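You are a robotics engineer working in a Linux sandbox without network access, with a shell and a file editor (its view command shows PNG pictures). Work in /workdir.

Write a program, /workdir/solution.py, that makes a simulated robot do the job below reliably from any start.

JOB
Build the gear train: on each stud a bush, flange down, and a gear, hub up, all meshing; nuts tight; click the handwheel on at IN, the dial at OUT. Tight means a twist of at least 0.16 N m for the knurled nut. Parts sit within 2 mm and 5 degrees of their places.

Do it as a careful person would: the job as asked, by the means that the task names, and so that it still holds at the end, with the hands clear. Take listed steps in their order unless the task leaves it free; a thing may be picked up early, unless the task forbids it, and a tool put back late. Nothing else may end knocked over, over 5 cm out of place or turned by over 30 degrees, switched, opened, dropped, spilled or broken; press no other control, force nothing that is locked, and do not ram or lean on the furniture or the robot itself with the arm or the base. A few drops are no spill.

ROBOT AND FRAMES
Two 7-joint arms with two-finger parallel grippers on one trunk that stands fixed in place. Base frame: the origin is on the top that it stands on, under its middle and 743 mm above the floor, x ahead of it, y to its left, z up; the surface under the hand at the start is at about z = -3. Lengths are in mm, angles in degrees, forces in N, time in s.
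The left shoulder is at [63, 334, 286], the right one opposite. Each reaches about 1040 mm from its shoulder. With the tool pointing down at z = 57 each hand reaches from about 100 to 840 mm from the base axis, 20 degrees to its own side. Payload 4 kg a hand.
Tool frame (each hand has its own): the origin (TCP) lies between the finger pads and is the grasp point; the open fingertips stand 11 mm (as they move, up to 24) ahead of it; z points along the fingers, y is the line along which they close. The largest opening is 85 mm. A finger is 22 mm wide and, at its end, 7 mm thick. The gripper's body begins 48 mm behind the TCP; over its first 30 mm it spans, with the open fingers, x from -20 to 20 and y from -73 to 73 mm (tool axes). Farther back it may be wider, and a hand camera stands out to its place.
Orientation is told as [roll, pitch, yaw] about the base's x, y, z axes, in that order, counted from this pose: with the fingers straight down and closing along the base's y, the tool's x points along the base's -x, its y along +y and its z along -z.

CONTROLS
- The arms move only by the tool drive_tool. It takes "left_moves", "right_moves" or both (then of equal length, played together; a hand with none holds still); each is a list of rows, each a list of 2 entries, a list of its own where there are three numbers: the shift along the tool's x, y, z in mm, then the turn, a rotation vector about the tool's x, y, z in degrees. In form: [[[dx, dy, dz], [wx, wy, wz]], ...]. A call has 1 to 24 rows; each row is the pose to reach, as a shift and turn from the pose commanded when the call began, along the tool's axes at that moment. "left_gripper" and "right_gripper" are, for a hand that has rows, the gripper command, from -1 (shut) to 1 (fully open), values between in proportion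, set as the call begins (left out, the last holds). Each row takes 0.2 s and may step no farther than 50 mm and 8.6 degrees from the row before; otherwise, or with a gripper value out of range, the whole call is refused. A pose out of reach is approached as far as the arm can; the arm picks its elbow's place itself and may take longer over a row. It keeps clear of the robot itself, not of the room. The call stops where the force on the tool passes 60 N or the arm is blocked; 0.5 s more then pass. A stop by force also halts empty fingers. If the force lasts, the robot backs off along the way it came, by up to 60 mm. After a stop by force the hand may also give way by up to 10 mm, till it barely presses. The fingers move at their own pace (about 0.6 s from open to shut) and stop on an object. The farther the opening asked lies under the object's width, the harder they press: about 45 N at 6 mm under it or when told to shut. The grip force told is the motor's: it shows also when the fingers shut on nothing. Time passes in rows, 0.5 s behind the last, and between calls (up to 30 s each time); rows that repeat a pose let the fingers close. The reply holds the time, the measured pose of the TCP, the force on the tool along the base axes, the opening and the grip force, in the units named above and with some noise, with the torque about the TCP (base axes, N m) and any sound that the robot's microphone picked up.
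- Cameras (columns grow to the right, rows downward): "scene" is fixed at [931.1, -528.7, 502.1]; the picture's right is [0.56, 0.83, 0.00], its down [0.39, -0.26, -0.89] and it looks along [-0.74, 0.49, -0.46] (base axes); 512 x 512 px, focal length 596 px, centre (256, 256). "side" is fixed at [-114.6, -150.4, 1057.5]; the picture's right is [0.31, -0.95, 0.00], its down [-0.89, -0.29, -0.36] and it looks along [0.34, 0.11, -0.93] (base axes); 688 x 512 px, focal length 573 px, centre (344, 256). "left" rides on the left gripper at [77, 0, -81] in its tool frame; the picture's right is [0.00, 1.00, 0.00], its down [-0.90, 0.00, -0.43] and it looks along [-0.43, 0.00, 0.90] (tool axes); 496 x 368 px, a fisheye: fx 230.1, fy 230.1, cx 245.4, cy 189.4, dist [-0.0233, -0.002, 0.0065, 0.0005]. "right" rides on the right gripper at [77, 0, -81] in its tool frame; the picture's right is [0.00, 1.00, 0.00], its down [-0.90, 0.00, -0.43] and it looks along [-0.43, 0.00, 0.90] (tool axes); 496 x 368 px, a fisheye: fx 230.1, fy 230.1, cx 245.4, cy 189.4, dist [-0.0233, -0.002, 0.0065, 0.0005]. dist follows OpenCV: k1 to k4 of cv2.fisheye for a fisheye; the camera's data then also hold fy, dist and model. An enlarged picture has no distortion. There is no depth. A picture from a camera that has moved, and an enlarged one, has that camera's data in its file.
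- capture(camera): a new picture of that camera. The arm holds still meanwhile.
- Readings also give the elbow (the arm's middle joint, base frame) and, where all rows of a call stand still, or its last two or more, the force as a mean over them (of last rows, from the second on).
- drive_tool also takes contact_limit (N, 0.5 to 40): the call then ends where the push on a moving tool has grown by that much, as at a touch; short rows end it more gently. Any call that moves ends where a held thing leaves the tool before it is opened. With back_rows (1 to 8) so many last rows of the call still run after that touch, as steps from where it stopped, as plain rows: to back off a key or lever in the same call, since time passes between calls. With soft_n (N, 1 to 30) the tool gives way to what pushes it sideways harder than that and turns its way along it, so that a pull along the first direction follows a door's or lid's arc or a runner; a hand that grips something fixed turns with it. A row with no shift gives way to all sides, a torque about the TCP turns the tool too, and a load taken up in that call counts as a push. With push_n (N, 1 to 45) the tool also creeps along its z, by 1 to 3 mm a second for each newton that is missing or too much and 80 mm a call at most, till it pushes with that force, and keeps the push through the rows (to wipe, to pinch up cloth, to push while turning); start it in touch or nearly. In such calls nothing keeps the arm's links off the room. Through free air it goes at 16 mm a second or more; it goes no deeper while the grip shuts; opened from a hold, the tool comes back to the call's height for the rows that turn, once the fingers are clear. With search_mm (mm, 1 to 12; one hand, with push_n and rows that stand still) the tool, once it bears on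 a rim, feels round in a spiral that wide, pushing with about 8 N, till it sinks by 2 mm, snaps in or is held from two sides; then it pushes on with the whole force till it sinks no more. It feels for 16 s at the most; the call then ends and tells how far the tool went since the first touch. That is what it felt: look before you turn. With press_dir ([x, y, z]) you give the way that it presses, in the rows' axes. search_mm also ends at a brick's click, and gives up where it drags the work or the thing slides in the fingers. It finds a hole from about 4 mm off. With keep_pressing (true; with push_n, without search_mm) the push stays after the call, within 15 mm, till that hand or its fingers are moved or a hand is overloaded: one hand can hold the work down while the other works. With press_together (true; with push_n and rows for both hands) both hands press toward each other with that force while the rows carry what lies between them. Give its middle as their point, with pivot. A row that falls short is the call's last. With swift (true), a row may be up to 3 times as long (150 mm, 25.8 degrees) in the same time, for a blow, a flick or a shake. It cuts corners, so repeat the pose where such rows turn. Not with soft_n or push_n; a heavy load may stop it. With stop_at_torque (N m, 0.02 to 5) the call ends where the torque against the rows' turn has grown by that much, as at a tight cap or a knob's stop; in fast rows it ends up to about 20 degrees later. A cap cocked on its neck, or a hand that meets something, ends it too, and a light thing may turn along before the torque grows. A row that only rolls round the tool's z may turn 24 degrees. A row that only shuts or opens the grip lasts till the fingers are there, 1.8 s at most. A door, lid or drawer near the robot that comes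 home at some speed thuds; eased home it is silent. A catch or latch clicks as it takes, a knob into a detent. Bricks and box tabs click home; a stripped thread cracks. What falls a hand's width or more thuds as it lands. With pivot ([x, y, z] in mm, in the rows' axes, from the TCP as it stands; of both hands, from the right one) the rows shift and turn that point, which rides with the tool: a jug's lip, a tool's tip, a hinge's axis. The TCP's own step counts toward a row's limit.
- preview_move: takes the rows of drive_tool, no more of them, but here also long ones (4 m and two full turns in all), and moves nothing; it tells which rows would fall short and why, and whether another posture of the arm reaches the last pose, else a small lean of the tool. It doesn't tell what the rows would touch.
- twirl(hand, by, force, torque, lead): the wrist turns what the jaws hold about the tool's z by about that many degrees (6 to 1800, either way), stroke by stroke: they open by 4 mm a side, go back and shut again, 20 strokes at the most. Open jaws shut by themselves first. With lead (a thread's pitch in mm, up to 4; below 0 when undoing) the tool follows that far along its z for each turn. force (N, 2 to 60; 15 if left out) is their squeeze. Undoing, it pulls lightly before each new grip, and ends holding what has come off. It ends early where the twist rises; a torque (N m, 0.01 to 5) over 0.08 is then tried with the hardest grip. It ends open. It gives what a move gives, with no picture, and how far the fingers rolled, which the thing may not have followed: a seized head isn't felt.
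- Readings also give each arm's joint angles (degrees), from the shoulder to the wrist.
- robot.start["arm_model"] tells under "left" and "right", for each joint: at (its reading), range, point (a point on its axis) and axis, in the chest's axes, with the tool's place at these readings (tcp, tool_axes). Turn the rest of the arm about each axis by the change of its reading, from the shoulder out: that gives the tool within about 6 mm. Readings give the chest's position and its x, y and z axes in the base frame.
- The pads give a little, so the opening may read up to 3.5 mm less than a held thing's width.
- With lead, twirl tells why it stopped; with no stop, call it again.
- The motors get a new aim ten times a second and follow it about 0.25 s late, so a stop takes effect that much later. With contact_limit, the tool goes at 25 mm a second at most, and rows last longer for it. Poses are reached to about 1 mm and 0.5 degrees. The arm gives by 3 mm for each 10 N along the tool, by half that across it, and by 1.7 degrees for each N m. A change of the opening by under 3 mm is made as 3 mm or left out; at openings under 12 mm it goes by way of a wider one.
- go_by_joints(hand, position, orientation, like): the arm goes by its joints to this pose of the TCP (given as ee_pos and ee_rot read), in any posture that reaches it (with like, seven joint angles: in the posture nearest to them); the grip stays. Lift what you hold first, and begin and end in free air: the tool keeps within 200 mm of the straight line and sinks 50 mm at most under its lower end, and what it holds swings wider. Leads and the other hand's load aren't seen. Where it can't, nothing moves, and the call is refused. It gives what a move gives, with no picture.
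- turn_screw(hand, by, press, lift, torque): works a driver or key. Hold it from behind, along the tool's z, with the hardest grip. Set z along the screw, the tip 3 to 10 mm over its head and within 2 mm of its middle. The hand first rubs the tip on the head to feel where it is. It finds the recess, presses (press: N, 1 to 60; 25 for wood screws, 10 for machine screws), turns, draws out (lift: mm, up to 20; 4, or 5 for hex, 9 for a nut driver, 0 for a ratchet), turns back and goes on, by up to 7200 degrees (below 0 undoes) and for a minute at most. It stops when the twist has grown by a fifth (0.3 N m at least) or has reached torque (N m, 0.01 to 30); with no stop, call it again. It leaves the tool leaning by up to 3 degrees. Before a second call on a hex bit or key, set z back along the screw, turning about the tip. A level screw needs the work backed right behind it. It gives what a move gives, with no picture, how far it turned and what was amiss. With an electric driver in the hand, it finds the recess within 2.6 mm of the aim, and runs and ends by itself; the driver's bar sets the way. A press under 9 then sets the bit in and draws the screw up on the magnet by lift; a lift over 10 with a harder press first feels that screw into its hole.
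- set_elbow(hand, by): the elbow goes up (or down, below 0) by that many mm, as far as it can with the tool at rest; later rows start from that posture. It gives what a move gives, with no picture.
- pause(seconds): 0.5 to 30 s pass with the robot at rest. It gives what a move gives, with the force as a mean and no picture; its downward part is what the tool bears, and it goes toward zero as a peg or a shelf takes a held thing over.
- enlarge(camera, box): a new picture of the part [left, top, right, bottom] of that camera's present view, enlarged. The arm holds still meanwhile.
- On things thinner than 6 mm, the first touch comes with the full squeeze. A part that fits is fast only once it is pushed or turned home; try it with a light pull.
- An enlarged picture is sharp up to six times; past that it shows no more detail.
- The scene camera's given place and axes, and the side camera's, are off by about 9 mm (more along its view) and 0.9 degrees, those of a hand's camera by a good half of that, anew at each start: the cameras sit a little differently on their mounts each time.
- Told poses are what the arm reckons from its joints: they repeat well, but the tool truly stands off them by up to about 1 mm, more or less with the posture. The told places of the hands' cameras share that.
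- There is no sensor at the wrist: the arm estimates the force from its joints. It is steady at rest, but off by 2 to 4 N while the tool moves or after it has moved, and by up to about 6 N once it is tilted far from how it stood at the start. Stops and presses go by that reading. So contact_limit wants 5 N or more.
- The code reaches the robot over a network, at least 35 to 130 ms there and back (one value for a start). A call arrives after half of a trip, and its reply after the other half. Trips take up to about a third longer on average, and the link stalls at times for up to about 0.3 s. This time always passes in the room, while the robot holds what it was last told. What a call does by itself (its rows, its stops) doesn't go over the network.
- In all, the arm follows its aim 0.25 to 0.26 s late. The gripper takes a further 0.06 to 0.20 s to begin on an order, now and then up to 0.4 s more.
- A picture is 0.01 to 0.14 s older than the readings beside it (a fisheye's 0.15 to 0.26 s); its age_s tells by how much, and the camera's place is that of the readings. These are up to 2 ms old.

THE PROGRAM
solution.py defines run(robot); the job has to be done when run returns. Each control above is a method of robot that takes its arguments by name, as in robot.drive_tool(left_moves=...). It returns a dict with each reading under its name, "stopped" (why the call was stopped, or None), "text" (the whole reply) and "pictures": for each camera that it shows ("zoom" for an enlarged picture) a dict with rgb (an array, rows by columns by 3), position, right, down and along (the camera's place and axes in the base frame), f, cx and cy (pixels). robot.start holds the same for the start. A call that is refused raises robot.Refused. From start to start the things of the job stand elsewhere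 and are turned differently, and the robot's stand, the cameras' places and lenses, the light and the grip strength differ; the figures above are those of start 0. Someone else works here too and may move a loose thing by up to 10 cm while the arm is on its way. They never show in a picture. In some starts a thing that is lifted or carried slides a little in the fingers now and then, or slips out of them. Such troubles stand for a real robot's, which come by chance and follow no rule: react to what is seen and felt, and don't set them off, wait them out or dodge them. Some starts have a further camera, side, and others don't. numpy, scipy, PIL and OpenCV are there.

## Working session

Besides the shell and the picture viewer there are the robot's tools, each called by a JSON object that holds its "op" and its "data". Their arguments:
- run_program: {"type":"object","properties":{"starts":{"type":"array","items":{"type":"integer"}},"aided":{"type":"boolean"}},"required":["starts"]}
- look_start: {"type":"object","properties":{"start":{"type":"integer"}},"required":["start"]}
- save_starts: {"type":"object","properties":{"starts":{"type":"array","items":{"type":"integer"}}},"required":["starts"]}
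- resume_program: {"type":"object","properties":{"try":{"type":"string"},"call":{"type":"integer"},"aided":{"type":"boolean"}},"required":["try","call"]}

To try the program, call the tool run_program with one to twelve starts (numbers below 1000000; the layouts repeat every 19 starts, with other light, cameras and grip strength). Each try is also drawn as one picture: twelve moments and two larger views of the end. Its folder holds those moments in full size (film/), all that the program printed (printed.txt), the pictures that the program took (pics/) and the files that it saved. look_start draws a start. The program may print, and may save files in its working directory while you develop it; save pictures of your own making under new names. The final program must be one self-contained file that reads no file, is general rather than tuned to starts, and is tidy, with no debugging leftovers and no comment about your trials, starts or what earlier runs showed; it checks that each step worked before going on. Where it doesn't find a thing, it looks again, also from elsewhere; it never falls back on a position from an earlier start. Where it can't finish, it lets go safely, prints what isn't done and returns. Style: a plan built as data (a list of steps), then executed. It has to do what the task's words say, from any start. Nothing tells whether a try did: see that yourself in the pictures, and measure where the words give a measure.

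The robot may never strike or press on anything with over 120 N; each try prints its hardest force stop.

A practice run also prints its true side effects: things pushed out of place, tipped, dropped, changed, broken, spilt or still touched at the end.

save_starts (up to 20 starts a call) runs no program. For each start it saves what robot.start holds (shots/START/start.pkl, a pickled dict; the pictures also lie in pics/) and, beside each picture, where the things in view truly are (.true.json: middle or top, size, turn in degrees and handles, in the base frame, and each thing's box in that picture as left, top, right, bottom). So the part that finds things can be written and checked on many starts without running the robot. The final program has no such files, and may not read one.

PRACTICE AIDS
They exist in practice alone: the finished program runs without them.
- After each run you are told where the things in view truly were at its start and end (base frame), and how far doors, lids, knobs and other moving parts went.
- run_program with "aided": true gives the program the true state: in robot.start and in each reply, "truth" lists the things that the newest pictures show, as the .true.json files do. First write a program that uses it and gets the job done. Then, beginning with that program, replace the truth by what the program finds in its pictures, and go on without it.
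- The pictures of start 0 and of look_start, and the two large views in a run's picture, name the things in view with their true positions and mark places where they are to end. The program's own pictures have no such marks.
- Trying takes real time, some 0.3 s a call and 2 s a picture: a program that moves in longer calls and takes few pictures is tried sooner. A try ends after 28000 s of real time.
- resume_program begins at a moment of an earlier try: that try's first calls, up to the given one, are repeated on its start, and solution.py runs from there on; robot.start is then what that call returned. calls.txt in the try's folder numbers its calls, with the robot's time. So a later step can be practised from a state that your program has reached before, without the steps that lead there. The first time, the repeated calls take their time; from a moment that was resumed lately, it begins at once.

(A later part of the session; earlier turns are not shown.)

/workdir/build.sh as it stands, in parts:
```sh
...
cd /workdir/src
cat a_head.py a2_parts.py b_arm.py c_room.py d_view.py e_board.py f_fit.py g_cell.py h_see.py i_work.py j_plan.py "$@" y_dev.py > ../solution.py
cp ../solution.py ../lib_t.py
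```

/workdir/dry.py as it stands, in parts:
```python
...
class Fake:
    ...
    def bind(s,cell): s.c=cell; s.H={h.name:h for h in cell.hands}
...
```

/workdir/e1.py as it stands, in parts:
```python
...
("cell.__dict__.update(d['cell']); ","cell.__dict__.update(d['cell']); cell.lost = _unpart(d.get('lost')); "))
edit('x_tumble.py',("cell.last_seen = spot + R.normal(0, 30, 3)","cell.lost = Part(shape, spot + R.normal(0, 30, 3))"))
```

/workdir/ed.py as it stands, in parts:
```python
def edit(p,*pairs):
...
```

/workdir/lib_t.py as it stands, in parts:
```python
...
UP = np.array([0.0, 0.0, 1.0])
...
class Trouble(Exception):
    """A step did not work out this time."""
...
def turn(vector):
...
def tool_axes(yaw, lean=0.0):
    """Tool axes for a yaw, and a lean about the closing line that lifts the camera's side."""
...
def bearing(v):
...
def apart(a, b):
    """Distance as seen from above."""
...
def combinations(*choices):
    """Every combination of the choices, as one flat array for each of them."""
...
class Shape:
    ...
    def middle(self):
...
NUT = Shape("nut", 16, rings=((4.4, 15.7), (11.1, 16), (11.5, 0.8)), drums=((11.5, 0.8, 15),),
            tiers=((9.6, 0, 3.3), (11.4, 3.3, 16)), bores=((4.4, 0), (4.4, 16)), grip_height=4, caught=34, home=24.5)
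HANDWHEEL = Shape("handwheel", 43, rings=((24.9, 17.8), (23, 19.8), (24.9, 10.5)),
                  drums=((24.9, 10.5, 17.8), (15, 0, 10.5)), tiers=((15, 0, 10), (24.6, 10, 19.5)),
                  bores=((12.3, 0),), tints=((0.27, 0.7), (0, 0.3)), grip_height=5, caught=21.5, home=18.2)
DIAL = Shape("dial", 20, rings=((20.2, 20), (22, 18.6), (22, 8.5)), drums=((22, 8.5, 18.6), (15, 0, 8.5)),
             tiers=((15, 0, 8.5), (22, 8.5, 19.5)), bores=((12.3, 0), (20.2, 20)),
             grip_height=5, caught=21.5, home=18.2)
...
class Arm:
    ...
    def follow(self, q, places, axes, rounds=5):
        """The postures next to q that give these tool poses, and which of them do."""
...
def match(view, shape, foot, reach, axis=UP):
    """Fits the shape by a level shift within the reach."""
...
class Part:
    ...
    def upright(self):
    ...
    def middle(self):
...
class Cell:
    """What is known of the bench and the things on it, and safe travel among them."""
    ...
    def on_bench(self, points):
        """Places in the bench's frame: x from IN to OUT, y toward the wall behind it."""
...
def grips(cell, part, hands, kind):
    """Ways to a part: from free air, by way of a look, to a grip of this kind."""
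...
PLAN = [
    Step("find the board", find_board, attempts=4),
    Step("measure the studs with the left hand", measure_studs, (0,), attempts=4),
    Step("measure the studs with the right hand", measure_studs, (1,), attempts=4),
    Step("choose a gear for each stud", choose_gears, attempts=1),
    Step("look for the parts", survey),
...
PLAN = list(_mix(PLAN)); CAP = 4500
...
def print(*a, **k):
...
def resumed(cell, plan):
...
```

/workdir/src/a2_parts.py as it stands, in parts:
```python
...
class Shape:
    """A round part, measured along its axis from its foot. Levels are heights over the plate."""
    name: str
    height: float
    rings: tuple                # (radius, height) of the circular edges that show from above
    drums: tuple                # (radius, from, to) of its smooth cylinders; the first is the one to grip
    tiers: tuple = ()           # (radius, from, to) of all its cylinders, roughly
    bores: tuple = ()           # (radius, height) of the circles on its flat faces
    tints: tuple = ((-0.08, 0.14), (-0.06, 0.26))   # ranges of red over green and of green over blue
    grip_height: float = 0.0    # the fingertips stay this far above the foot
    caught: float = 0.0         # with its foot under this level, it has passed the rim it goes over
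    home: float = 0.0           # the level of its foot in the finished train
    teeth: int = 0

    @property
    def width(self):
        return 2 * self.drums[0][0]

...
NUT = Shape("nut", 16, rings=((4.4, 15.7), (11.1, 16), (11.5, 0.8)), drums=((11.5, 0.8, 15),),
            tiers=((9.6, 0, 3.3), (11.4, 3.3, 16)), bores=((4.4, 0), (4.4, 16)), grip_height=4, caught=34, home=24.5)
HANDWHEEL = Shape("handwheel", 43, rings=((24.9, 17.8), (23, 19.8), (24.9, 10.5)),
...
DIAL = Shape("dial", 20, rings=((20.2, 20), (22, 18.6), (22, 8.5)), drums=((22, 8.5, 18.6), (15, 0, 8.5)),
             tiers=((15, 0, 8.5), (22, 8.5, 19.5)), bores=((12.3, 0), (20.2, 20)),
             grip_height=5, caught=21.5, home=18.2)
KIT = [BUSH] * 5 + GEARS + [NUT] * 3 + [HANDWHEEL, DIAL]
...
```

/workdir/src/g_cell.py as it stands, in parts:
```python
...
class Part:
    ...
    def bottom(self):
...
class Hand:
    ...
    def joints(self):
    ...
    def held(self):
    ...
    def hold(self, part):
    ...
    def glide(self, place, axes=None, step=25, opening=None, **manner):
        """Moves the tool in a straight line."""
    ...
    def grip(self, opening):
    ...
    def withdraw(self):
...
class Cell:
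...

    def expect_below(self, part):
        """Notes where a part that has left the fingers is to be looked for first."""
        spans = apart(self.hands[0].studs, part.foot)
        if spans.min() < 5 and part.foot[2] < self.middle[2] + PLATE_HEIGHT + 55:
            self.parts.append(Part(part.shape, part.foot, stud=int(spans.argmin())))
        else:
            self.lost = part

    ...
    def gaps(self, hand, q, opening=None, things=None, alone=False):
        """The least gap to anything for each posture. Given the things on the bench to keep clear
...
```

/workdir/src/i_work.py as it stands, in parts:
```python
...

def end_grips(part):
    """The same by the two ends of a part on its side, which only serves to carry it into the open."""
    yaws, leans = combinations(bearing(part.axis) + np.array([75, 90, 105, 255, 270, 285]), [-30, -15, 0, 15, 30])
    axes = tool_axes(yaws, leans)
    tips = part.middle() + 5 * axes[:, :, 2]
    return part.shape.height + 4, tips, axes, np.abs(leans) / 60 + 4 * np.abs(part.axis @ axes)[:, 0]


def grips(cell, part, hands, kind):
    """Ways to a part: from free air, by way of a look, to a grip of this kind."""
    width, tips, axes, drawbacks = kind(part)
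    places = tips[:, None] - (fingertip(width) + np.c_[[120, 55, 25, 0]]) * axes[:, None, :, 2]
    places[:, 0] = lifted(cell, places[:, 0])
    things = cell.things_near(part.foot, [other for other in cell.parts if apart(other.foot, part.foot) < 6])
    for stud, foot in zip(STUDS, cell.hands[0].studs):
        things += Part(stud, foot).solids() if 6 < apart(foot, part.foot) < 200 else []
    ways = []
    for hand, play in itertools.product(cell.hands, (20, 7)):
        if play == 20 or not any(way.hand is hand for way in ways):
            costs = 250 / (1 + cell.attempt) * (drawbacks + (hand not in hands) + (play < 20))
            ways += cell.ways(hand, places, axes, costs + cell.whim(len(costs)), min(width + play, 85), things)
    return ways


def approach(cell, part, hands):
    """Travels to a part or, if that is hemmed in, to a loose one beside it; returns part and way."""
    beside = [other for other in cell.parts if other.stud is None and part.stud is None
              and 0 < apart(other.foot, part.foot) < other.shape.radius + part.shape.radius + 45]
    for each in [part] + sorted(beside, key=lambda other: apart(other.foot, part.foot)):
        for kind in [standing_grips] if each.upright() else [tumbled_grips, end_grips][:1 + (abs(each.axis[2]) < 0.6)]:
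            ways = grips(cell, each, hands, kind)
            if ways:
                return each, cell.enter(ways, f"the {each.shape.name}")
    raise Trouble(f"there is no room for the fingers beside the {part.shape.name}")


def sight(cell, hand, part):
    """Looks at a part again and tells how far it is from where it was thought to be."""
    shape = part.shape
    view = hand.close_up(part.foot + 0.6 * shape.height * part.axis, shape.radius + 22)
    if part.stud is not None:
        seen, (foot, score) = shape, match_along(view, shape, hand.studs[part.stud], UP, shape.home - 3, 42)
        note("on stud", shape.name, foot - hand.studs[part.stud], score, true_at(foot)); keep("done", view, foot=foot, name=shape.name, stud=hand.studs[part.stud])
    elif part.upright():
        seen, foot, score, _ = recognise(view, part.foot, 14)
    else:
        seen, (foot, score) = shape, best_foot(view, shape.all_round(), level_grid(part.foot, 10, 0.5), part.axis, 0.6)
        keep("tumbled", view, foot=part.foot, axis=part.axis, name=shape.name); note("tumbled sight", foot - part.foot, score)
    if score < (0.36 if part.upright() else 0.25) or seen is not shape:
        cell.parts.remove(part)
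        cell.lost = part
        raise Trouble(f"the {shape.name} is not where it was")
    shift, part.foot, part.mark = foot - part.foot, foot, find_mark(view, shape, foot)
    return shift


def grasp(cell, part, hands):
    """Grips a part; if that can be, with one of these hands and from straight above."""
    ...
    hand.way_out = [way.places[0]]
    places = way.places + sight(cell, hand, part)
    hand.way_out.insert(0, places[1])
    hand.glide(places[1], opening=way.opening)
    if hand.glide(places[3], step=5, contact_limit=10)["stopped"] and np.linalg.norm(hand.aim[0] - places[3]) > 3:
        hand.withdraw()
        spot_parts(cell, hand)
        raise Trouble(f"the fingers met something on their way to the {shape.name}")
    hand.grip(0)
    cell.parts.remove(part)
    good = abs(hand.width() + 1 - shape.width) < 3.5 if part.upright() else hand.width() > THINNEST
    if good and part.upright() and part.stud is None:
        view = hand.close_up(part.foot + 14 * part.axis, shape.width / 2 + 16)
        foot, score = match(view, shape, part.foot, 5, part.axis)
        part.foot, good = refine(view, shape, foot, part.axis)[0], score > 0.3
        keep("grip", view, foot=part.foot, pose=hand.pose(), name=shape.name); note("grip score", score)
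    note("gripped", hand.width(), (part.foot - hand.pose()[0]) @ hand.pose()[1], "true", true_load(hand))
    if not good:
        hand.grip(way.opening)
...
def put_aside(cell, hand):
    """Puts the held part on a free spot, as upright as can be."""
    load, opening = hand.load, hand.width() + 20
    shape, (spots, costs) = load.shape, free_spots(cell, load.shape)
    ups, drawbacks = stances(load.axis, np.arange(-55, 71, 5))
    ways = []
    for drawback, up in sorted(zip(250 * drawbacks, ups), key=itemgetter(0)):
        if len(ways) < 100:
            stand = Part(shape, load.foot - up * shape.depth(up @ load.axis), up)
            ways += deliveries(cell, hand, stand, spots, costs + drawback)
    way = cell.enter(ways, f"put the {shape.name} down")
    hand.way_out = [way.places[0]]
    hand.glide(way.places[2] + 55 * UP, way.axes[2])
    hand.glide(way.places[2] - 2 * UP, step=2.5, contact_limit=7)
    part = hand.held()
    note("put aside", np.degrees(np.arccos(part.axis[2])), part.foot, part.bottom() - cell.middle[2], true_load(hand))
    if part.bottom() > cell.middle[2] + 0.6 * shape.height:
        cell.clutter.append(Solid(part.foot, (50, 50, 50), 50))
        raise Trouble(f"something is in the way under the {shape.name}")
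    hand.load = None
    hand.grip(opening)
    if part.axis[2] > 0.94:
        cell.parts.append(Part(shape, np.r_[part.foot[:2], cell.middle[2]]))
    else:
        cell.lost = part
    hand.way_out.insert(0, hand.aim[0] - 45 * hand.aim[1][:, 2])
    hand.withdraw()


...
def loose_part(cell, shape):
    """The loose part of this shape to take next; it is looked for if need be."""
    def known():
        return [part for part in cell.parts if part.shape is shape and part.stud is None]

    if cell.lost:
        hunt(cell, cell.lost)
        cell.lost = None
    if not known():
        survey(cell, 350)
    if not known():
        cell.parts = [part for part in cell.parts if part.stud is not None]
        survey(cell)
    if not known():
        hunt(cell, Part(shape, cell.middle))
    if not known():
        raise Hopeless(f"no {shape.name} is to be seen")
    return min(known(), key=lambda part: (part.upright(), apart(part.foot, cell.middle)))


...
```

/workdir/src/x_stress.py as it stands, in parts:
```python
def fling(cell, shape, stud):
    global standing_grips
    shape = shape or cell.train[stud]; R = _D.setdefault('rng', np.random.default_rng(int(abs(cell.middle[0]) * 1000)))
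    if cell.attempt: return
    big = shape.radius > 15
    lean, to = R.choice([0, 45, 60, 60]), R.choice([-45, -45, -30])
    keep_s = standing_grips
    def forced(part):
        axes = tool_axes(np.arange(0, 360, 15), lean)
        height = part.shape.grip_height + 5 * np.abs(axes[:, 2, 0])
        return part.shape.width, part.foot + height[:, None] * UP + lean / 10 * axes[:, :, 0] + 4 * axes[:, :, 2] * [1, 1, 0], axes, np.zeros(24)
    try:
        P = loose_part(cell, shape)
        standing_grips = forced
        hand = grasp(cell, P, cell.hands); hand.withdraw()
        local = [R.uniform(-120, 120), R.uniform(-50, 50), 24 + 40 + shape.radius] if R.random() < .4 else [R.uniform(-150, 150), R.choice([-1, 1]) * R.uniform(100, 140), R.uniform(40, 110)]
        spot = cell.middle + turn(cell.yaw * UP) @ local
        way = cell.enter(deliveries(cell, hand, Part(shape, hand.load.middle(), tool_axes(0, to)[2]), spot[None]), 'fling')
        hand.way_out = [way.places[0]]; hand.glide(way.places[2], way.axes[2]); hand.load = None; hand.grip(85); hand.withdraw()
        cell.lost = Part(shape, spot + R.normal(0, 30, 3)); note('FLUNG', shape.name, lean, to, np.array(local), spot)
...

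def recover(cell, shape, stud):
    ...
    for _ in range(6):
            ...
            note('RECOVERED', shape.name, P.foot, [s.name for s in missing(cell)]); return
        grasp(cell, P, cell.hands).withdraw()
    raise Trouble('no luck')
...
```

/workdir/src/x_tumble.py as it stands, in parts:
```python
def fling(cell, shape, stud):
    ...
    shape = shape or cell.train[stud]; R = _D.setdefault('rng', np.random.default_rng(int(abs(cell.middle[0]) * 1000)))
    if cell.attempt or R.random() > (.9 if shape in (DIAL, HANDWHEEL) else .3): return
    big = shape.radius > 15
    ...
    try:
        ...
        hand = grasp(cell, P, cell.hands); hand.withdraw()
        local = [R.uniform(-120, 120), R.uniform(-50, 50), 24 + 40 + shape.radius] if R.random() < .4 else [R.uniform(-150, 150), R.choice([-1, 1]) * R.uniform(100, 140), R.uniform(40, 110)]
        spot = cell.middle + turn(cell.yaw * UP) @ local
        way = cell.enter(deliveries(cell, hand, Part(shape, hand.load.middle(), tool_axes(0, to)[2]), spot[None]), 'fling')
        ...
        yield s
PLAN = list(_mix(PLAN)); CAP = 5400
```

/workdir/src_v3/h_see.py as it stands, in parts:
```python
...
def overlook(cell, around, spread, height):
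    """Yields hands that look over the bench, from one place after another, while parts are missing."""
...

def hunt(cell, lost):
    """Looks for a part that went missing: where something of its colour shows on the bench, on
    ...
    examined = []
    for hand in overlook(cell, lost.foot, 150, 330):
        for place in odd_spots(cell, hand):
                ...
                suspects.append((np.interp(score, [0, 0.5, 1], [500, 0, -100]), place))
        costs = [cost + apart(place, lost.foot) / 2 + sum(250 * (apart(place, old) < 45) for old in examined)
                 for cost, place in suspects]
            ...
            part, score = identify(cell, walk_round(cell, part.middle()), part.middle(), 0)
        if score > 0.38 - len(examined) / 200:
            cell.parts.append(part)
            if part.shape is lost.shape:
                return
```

```bash
cd /workdir && cat dry.py; cat t2.py; ls runs/021_start3/*.pkl | tail -8; python t2.py 021_start3:481 021_start7:742 2>&1 | tail
```

```text
from devlib import *
import lib_t,sys,time
from lib_t import *
lib_t.note=lambda *a:None
lib_t.keep=lambda *a,**k:None
lib_t.checkpoint=lambda *a:None
class Fake:
    class Refused(Exception): pass
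    def __init__(s,k): s.start=start(k); s.n=0
    def capture(s,camera): return s.start
    def bind(s,cell): s.c=cell; s.H={h.name:h for h in cell.hands}
    def reply(s,h,q,w=None):
        (p,),(A,)=h.arm.tool(q); s.n+=1
        o={'stopped':None,h.name+'_joint angles':q,h.name+'_ee_pos':p,h.name+'_ee_rot':Rotation.from_matrix(A@POINTING_DOWN).as_euler('xyz',degrees=True)}
        if w is not None: o[h.name+'_width']=w
        return o
    def go_by_joints(s,hand,position,orientation,like): return s.reply(s.H[hand],np.array(like))
    def preview_move(s,**k): return {'text':''}
    def pause(s,seconds): return {}
    def drive_tool(s,**k):
        h=s.H['left' if 'left_moves' in k else 'right']; q=h.joints(); (p,),(A,)=h.arm.tool(q)
        for d,w in k[h.name+'_moves']:
            (q,),ok=h.arm.follow(q,p+A@d,(A@turn(w))[None])
        g=k.get(h.name+'_gripper')
        return s.reply(h,q,None if g is None else max(23,(g+1)*42.5))
def setup(k):
    r=Fake(k); cell=Cell(r); r.bind(cell); find_board(cell)
    T={}
    for c in ('scene','side','left','right'):
        try:
            for t in truth(k,c): T[tuple(t['centre'])]=t
        except FileNotFoundError: pass
    lib_t._D['truth']=list(T.values()); cell.parts=true_parts(); cell.middle[2]=cell.parts[0].foot[2]; lib_t._D['truth']=None
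    for h in cell.hands: h.studs=cell.middle+np.array([(-90,0,24),(-50,20,24),(-8,-5,24),(40,20,24),(90,0,24)])@turn(cell.yaw*UP).T
    cell.train=[GEARS[i] for i in (0,3,1,4,2)]
    return cell
from devlib import *
import sys
rows=[]
for a in sys.argv[1:]:
    run,n=a.split(':'); D=[kept(f'runs/{run}/round{k}_{int(n):04d}.pkl') for k in range(4)]; r=[]
    for d in D:
        p=d.get('middle',d.get('foot')); u,v=np.clip(d['view'].pixels(p),100,395).astype(int)
        r.append(cv2.resize(bgr(d['view'])[v-100:v+100,u-100:u+100],(250,250),interpolation=cv2.INTER_CUBIC))
    rows.append(np.hstack(r))
cv2.imwrite('v/m.png',np.vstack(rows))
runs/021_start3/state_0296.pkl
runs/021_start3/state_0316.pkl
runs/021_start3/state_0356.pkl
runs/021_start3/state_0379.pkl
runs/021_start3/state_0418.pkl
runs/021_start3/state_0441.pkl
runs/021_start3/state_0481.pkl
runs/021_start3/tumbled_0342.pkl
Traceback (most recent call last):
  File "/workdir/t2.py", line 5, in <module>
    run,n=a.split(':'); D=[kept(f'runs/{run}/round{k}_{int(n):04d}.pkl') for k in range(4)]; r=[]
                           ~~~~^^^^^^^^^^^^^^^^^^^^^^^^^^^^^^^^^^^^^^^^^
  File "/workdir/devlib.py", line 25, in kept
    d=pickle.load(open(f,'rb'));v=View.__new__(View);v.__dict__.update(d['view']);v.rgb=np.float32(cv2.imdecode(v.rgb,1));d['view']=v;return d
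                  ~~~~^^^^^^^^
FileNotFoundError: [Errno 2] No such file or directory: 'runs/021_start7/round3_0742.pkl'
```

```bash
cd /workdir && sed -i "s/D=\[kept(f'runs\/{run}\/round{k}_{int(n):04d}.pkl') for k in range(4)\]/import glob; D=([kept(f) for f in sorted(glob.glob(f'runs\/{run}\/round?_{int(n):04d}.pkl'))]*4)[:4]/" t2.py && python t2.py 021_start3:481 021_start7:742 021_start8:975 021_start8:702 && cat > t7.py <<'EOF'
from dry import *
import pickle
def load(run,n):
    k=int(run.split('start')[1]); r=Fake(k); cell=Cell(r); r.bind(cell)
    lib_t._STATE=pickle.load(open(f'runs/{run}/state_{n:04d}.pkl','rb')); aims=[h.aim for h in cell.hands]; resumed(cell,PLAN)
    for h,a in zip(cell.hands,aims): h.aim=a
    return cell
if __name__=='__main__':
  for a in sys.argv[1:]:
    run,n=a.split(':'); cell=load(run,int(n))
    for p in cell.parts:
        if not p.upright():
            print(a,p.shape.name,p.middle(),cell.on_bench(p.middle()),p.axis@turn(cell.yaw*UP),sorted(round(apart(o.foot,p.foot)) for o in cell.parts)[1:3],[len(grips(cell,p,cell.hands,k)) for k in (tumbled_grips,end_grips)])
EOF
python t7.py 021_start3:481 021_start7:742 021_start8:975
```

```text
(no output)
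```

View /workdir/v/m.png

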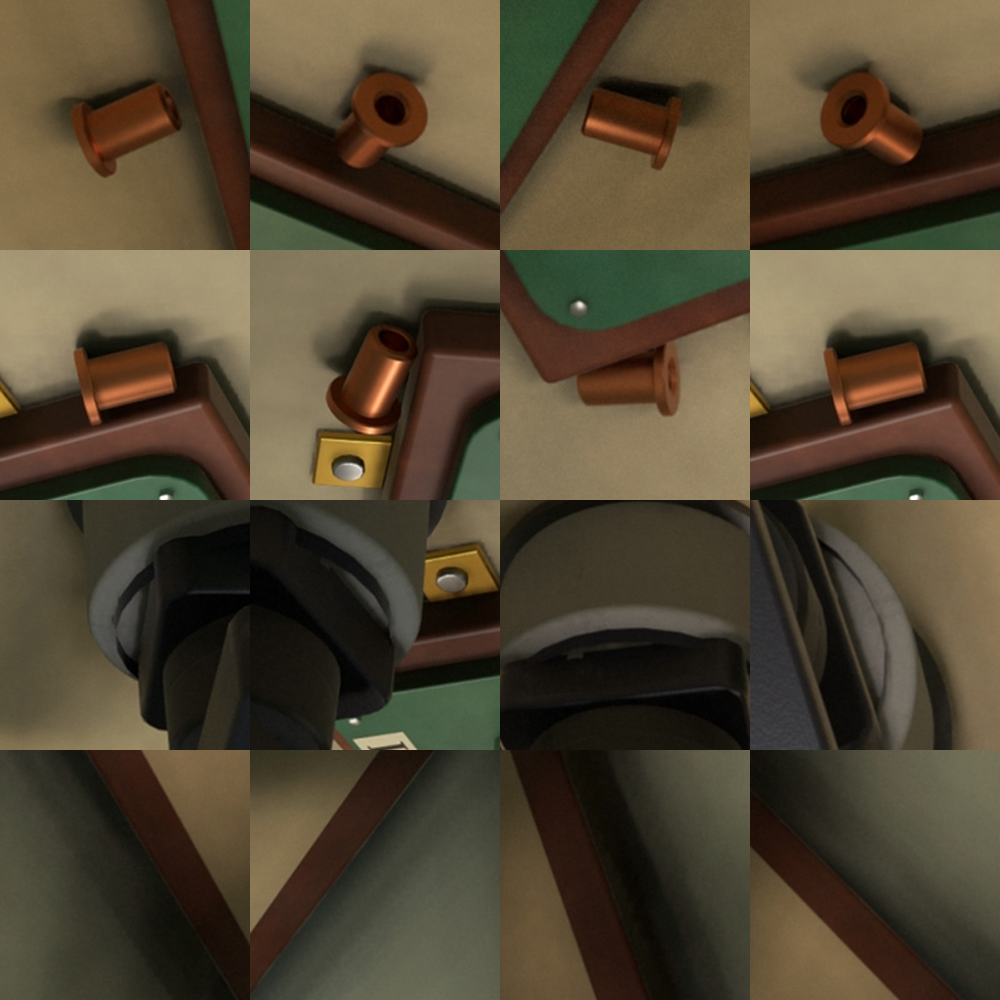

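```bash
cd /workdir && python - <<'EOF'
import re,glob,collections,numpy as np
S=collections.defaultdict(list)
for f in glob.glob('runs/021_*/log.txt'):
    for l in open(f):
        m=re.match(r"\[(\d+) \d+s\] +(examine|spot) \[.*?\] ([a-z ]+) ([-\d.]+) \[.*?\] \[.*?\] (.*)",l)
        if m: S[m[2],m[3].split()[-1],m[5]!='[]'].append(float(m[4]))
for k in sorted(S): v=sorted(S[k]); print(k,len(v),v[:14] if k[2] else v[-14:])
EOF
cat > t8.py <<'EOF'
from t7 import *
c=load('021_start8',975); print(c.on_bench(np.array([824,13,7.])),len(c.parts),[p.axis for p in c.parts][-2:])
EOF
python t8.py; sed -n 92,102p runs/021_start0/log.txt | cut -c1-220
```

```text
('examine', 'bush', False) 8 [0.0, 0.0, 0.0, 0.0, 0.0, 0.0, 0.05, 0.09]
('examine', 'bush', True) 32 [0.34, 0.38, 0.41, 0.41, 0.42, 0.43, 0.52, 0.53, 0.54, 0.56, 0.58, 0.6, 0.6, 0.62]
('examine', 'dial', False) 12 [0.2, 0.2, 0.22, 0.23, 0.24, 0.25, 0.26, 0.26, 0.27, 0.34, 0.74, 0.85]
('examine', 'dial', True) 18 [0.59, 0.61, 0.68, 0.71, 0.75, 0.78, 0.79, 0.8, 0.8, 0.81, 0.82, 0.83, 0.83, 0.84]
('examine', 'gear', False) 7 [0.0, 0.0, 0.0, 0.09, 0.46, 0.55, 0.55]
('examine', 'gear', True) 32 [0.35, 0.41, 0.42, 0.42, 0.42, 0.44, 0.46, 0.47, 0.49, 0.5, 0.52, 0.52, 0.54, 0.54]
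('examine', 'handwheel', False) 1 [0.55]
('examine', 'handwheel', True) 16 [0.44, 0.53, 0.54, 0.55, 0.59, 0.59, 0.6, 0.6, 0.61, 0.63, 0.63, 0.65, 0.65, 0.66]
('examine', 'nut', False) 23 [0.26, 0.27, 0.27, 0.28, 0.29, 0.3, 0.31, 0.31, 0.31, 0.32, 0.32, 0.33, 0.71, 0.75]
('examine', 'nut', True) 28 [0.4, 0.4, 0.42, 0.43, 0.43, 0.47, 0.48, 0.5, 0.53, 0.54, 0.59, 0.61, 0.63, 0.64]
('spot', 'bush', False) 100 [0.18, 0.2, 0.23, 0.23, 0.27, 0.28, 0.29, 0.3, 0.48, 0.63, 0.69, 0.77, 0.88, 0.9]
('spot', 'bush', True) 31 [0.0, 0.0, 0.24, 0.34, 0.41, 0.43, 0.48, 0.48, 0.51, 0.51, 0.54, 0.59, 0.6, 0.6]
('spot', 'dial', False) 73 [0.68, 0.68, 0.69, 0.69, 0.7, 0.7, 0.72, 0.72, 0.73, 0.74, 0.74, 0.76, 0.99, 1.0]
('spot', 'dial', True) 29 [0.69, 0.71, 0.76, 0.79, 0.8, 0.82, 0.84, 0.85, 0.87, 0.9, 0.9, 0.9, 0.91, 0.91]
('spot', 'gear', False) 165 [0.51, 0.53, 0.54, 0.56, 0.56, 0.57, 0.57, 0.59, 0.6, 0.61, 0.64, 0.64, 0.65, 0.66]
('spot', 'gear', True) 86 [0.0, 0.0, 0.0, 0.0, 0.0, 0.0, 0.15, 0.24, 0.33, 0.37, 0.37, 0.43, 0.49, 0.51]
('spot', 'handwheel', False) 74 [0.08, 0.08, 0.09, 0.09, 0.1, 0.1, 0.14, 0.14, 0.15, 0.16, 0.17, 0.32, 0.36, 0.56]
('spot', 'handwheel', True) 62 [0.32, 0.51, 0.56, 0.57, 0.57, 0.57, 0.58, 0.58, 0.66, 0.68, 0.7, 0.74, 0.75, 0.76]
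('spot', 'nut', False) 130 [0.75, 0.76, 0.76, 0.76, 0.77, 0.77, 0.77, 0.78, 0.79, 0.79, 0.79, 0.79, 0.84, 0.91]
('spot', 'nut', True) 18 [0.46, 0.48, 0.48, 0.51, 0.56, 0.6, 0.7, 0.7, 0.76, 0.76, 0.78, 0.78, 0.8, 0.88]
[353 605s]    spot [ 437.97 -329.11   29.5 ] nut 0.37 [ 444.87 -309.41   16.  ] [-0.03 -0.8   0.6 ] []
[354 605s]    spot [ 65.47 -39.11  29.5 ] nut 0.56 [ 61.07 -27.51  14.9 ] [-0.85  0.41  0.32] []
[377 663s] examine [221.42 -12.45  29.5 ] nut 0.64 [197.92  14.85  29.5 ] [-0.08 -0.01 -1.  ] [('urled nut', [199.0, 15.0, 29.0], 180)]
[385 713s] take nut right [197.92  14.85  37.5 ] lean 55.0 1270.23
[388 716s] tumbled sight [ 0.5 -1.   0. ] 0.71
[391 721s] gripped 22.7 [ 0.83 -0.57 18.41] true [('urled nut', ([-12.43,   0.7 ,  28.24]), 180, 109.0)]
[392 722s]    drive_tool {'stopped': 'stopped in row 3 (right hand): the force on the tool passed its limit at 75 N (the readings are from after the stop) (M)', 'stops so far': '1, the hardest at 75 N'}
[393 723s]    drive_tool {'stops so far': '1, the hardest at 75 N'}
[393 723s] TROUBLE recover stud 0 the nut is not in the fingers any more
[393 723s] dropped at [217.22   7.61  60.61] [-50.66  13.23  63.1 ]
[394 725s]    drive_tool {'stops so far': '1, the hardest at 75 N'}
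```

View /workdir/runs/021_start8/film.png

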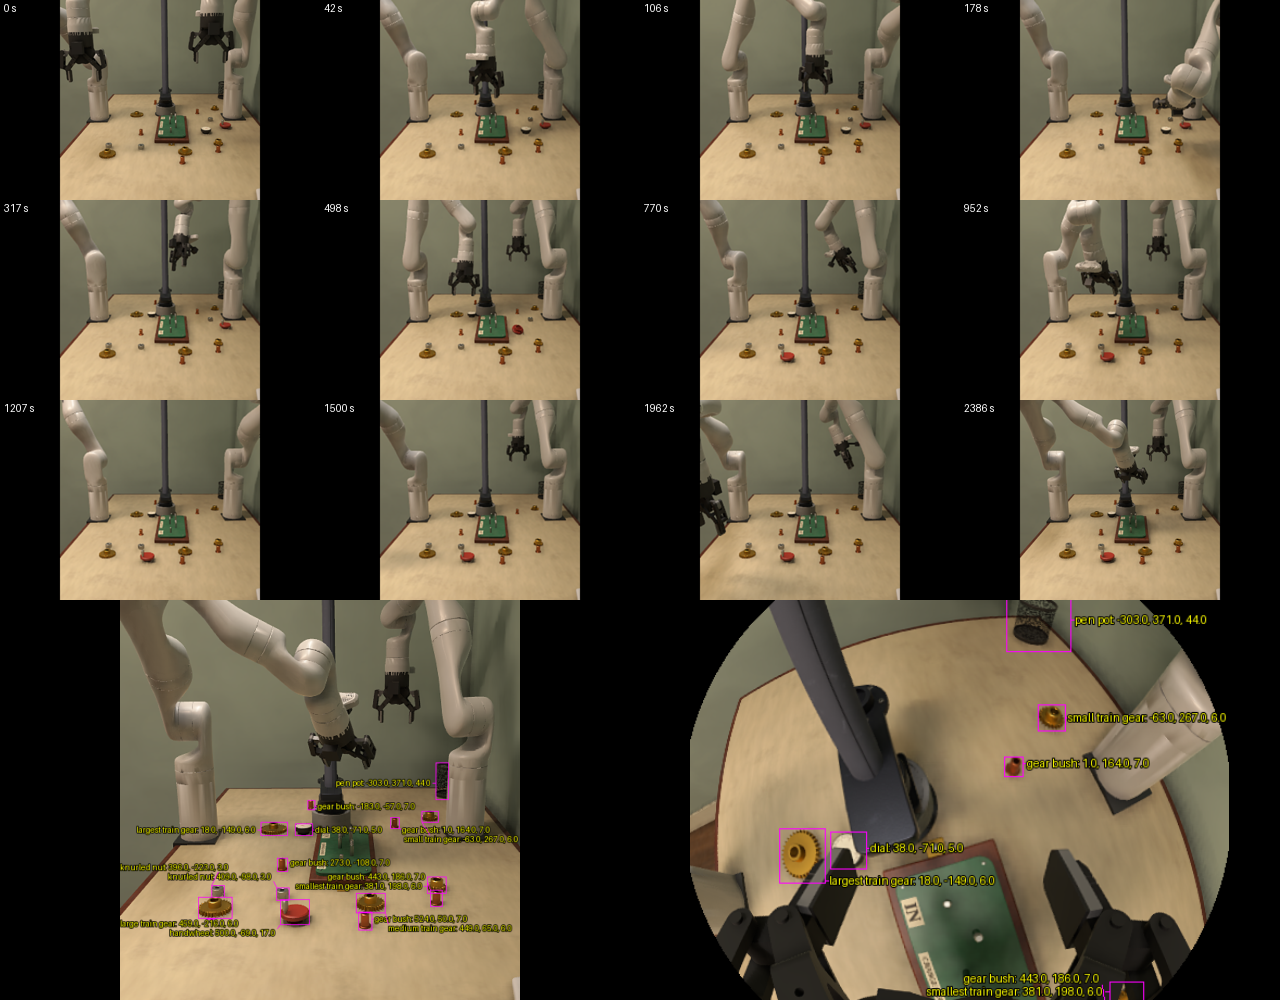

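```bash
cd /workdir && cat > e2.py <<'EOF'
from ed import edit
import re
s=open('src/i_work.py').read()
a=s.index('def end_grips'); b=s.index('def grips(')
s=s[:a]+'''def rough_grips(part):
    """The same for grips by the ends or with the edge of the pads, to carry a part into the open."""
    yaws, leans, edges = combinations(bearing(part.axis) + np.arange(0, 360, 15), [-25, 0, 25], [-8, -4, 0, 4, 8])
    axes = tool_axes(yaws, leans)
    tips = part.middle() + 6 * axes[:, :, 2] + edges[:, None] * axes[:, :, 0]
    tips[:, 2] = np.maximum(tips[:, 2], part.bottom() + 2 + 11 * np.abs(axes[:, 2, 0]))
    along = np.abs(part.axis @ axes)[:, 1]
    width = max(2 * part.shape.radius, part.shape.height)
    return width, tips, axes, np.abs(leans) / 50 + np.abs(edges) / 8 + 4 * along * np.sqrt(1.001 - along ** 2)


'''+s[b:]
open('src/i_work.py','w').write(s)
edit('i_work.py',
("for kind in [standing_grips] if each.upright() else [tumbled_grips, end_grips][:1 + (abs(each.axis[2]) < 0.6)]:",
 "for kind in (standing_grips if each.upright() else tumbled_grips, rough_grips)[:1 + (each.stud is None)]:"),
('''    raise Trouble(f"there is no room for the fingers beside the {part.shape.name}")
''','''    raise cell.lose(part, "leaves no room for the fingers")
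'''),
('''        cell.parts.remove(part)
        cell.lost = part
        raise Trouble(f"the {shape.name} is not where it was")
''','''        raise cell.lose(part, "is not where it was")
'''),
('''    hand.grip(0)
    cell.parts.remove(part)
''','''    hand.grip(0)
'''),
('''        cell.lost = part
        raise Trouble(f"the fingers did not get hold of the {shape.name}")
    hand.hold(part)
    hand.way_out[0] = places[1] + 20 * (1 + way.axes[0, 2, 2]) * UP
    return hand
''','''        raise cell.lose(part, "is not between the fingers")
    cell.parts.remove(part)
    hand.hold(part)
    return hand


def lift_clear(cell, hand):
    """Lifts the held part. A leaning hand first rises gently, as far as there is room above it."""
    place, axes = hand.aim
    if axes[2, 2] > -0.99 or not hand.held().upright():
        places = place + np.c_[5:55:5] * UP
        q, good = hand.arm.follow(np.tile(hand.joints(), (len(places), 1)), places, axes)
        rise = 5 * np.cumprod(good & (cell.gaps(hand, q, things=[]) > 2)).sum() * UP
        hand.way_out[0] = hand.way_out[0] + rise
        for aim in (place + rise, hand.way_out[0]):
            hand.glide(aim, step=5, contact_limit=25)
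    hand.withdraw()
'''),
('''        hand.withdraw()
        if hand in able and hand.load.shape is shape and hand.load.axis[2] < -0.99:''',
'''        lift_clear(cell, hand)
        if hand in able and hand.load.shape is shape and hand.load.axis[2] < -0.99 and abs(hand.load.foot[0]) < 3:'''),
('hunt(cell, cell.lost)','hunt(cell, cell.lost, 150)'),
('hunt(cell, Part(shape, cell.middle))','hunt(cell, Part(shape, cell.middle), 600)'),
)
edit('g_cell.py',('''    def expect_below(self, part):''','''    def lose(self, part, why):
        """Gives up a part's known place, so that it is looked for; returns the trouble to raise."""
        self.parts.remove(part)
        self.lost = part
        return Trouble(f"the {part.shape.name} {why}")

    def expect_below(self, part):'''))
edit('h_see.py',('def hunt(cell, lost):','def hunt(cell, lost, spread):'),('overlook(cell, lost.foot, 150, 330)','overlook(cell, lost.foot, spread, 330)'),
('costs = [cost + apart(place, lost.foot) / 2 + sum','costs = [cost + 75 * apart(place, lost.foot) / spread + sum'),
('if score > 0.38 - len(examined) / 200:','if score > part.shape.proof:'))
edit('a2_parts.py',('''    grip_height: float = 0.0 ''','''    proof: float = 0.29         # the score that proves it to lie somewhere; grey things need more
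    grip_height: float = 0.0 '''),('grip_height=4, caught=34','proof=0.37,\n            grip_height=4, caught=34'),('''bores=((12.3, 0), (20.2, 20)),
''','''bores=((12.3, 0), (20.2, 20)), proof=0.42,
'''))
edit('x_stress.py',('grasp(cell, P, cell.hands).withdraw()','lift_clear(cell, grasp(cell, P, cell.hands))'),('hand = grasp(cell, P, cell.hands); hand.withdraw()','hand = grasp(cell, P, cell.hands); lift_clear(cell, hand)'))
edit('x_tumble.py',('hand = grasp(cell, P, cell.hands); hand.withdraw()','hand = grasp(cell, P, cell.hands); lift_clear(cell, hand)'))
edit('i_work.py',('np.degrees(np.arccos(part.axis[2])), part.foot, part.bottom()','np.degrees(np.arccos(min(part.axis[2], 1))), part.foot, part.bottom()'))
EOF
python e2.py && ./build.sh && sed -i 's/end_grips/rough_grips/' t7.py && python t7.py 021_start3:481 021_start7:742 021_start8:975; python t8.py; grep -h gripped runs/016_*/log.txt | awk '{print $5,$6,$7}' | tr -d '[]' | awk '{print $1}' | sort -n | sed -n '1,8p;$p'; grep -h gripped runs/016_*/log.txt | awk '{print $5,$6,$7}' | tr -d '[]' | awk '{print $1}' | sort -n | tail -12
```

```text
021_start3:481 bush [255.92  75.95   4.02] [-36.75  86.32   8.83] [ 0.19 -0.97 -0.16] [107, 144] [0, 120]
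021_start7:742 bush [226.48 269.84   5.88] [-152.77   48.78    8.98] [ 0.26  0.95 -0.17] [88, 127] [0, 42]
021_start8:975 nut [ 5.4  41.18 56.04] [-215.1     6.81   60.6 ] [-0.13  0.99 -0.1 ] [110, 131] [0, 13]
[603.95  14.36  11.56] 15 [array([ 0., -0.,  1.]), array([-0.08,  0.99, -0.1 ])]
-0.65
-0.61
-0.59
-0.56
-0.54
-0.48
-0.48
-0.48
12.47
0.51
0.54
0.55
0.59
0.65
0.87
6.88
7.44
7.62
7.73
11.33
12.47
```

```bash
cd /workdir && grep -h "\] on stud" runs/016_*/log.txt runs/020_*/log.txt | sed -E 's/.*on stud ([a-z ]+) \[[^]]*\] ([0-9.-]+).*/\2 \1/' | sort -n | head -12 | tr '\n' ';'; python - <<'EOF'
from ed import edit
edit('h_see.py',('''            cell.parts.append(part)
            if part.shape is lost.shape:
                return
''','''            cell.parts.append(part)
            if part.shape is lost.shape:
                part.stud = lost.stud if part.upright() and apart(part.foot, lost.foot) < 4 else None
                return
'''))
edit('x_tumble.py',("        spot = cell.middle +","        if not big and R.random() < .35: local = [R.uniform(-140, 140), R.choice([-1, 1]) * R.uniform(80, 95), 55]\n        spot = cell.middle +"),
("(.9 if shape in (DIAL, HANDWHEEL) else .3)","(.6 if shape in (DIAL, HANDWHEEL, NUT) else .25)"),("R.random() < .4 else","R.random() < .7 else"),
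("CAP = 5400","""CAP = 7500
_print = print
def print(*a, **k):
    if 'file' in k or a[0][:3] in ('Not', 'The'): _print(*[str(x)[:None if 'file' in k else 60] for x in a], **k)
"""))
EOF
./build.sh x_tumble.py; python -c "import solution"
```

```text
0.53 handwheel;0.53 handwheel;0.54 largest gear;0.55 handwheel;0.55 large gear;0.56 small gear;0.57 largest gear;0.58 bush;0.58 bush;0.58 bush;0.58 large gear;0.59 bush;
```

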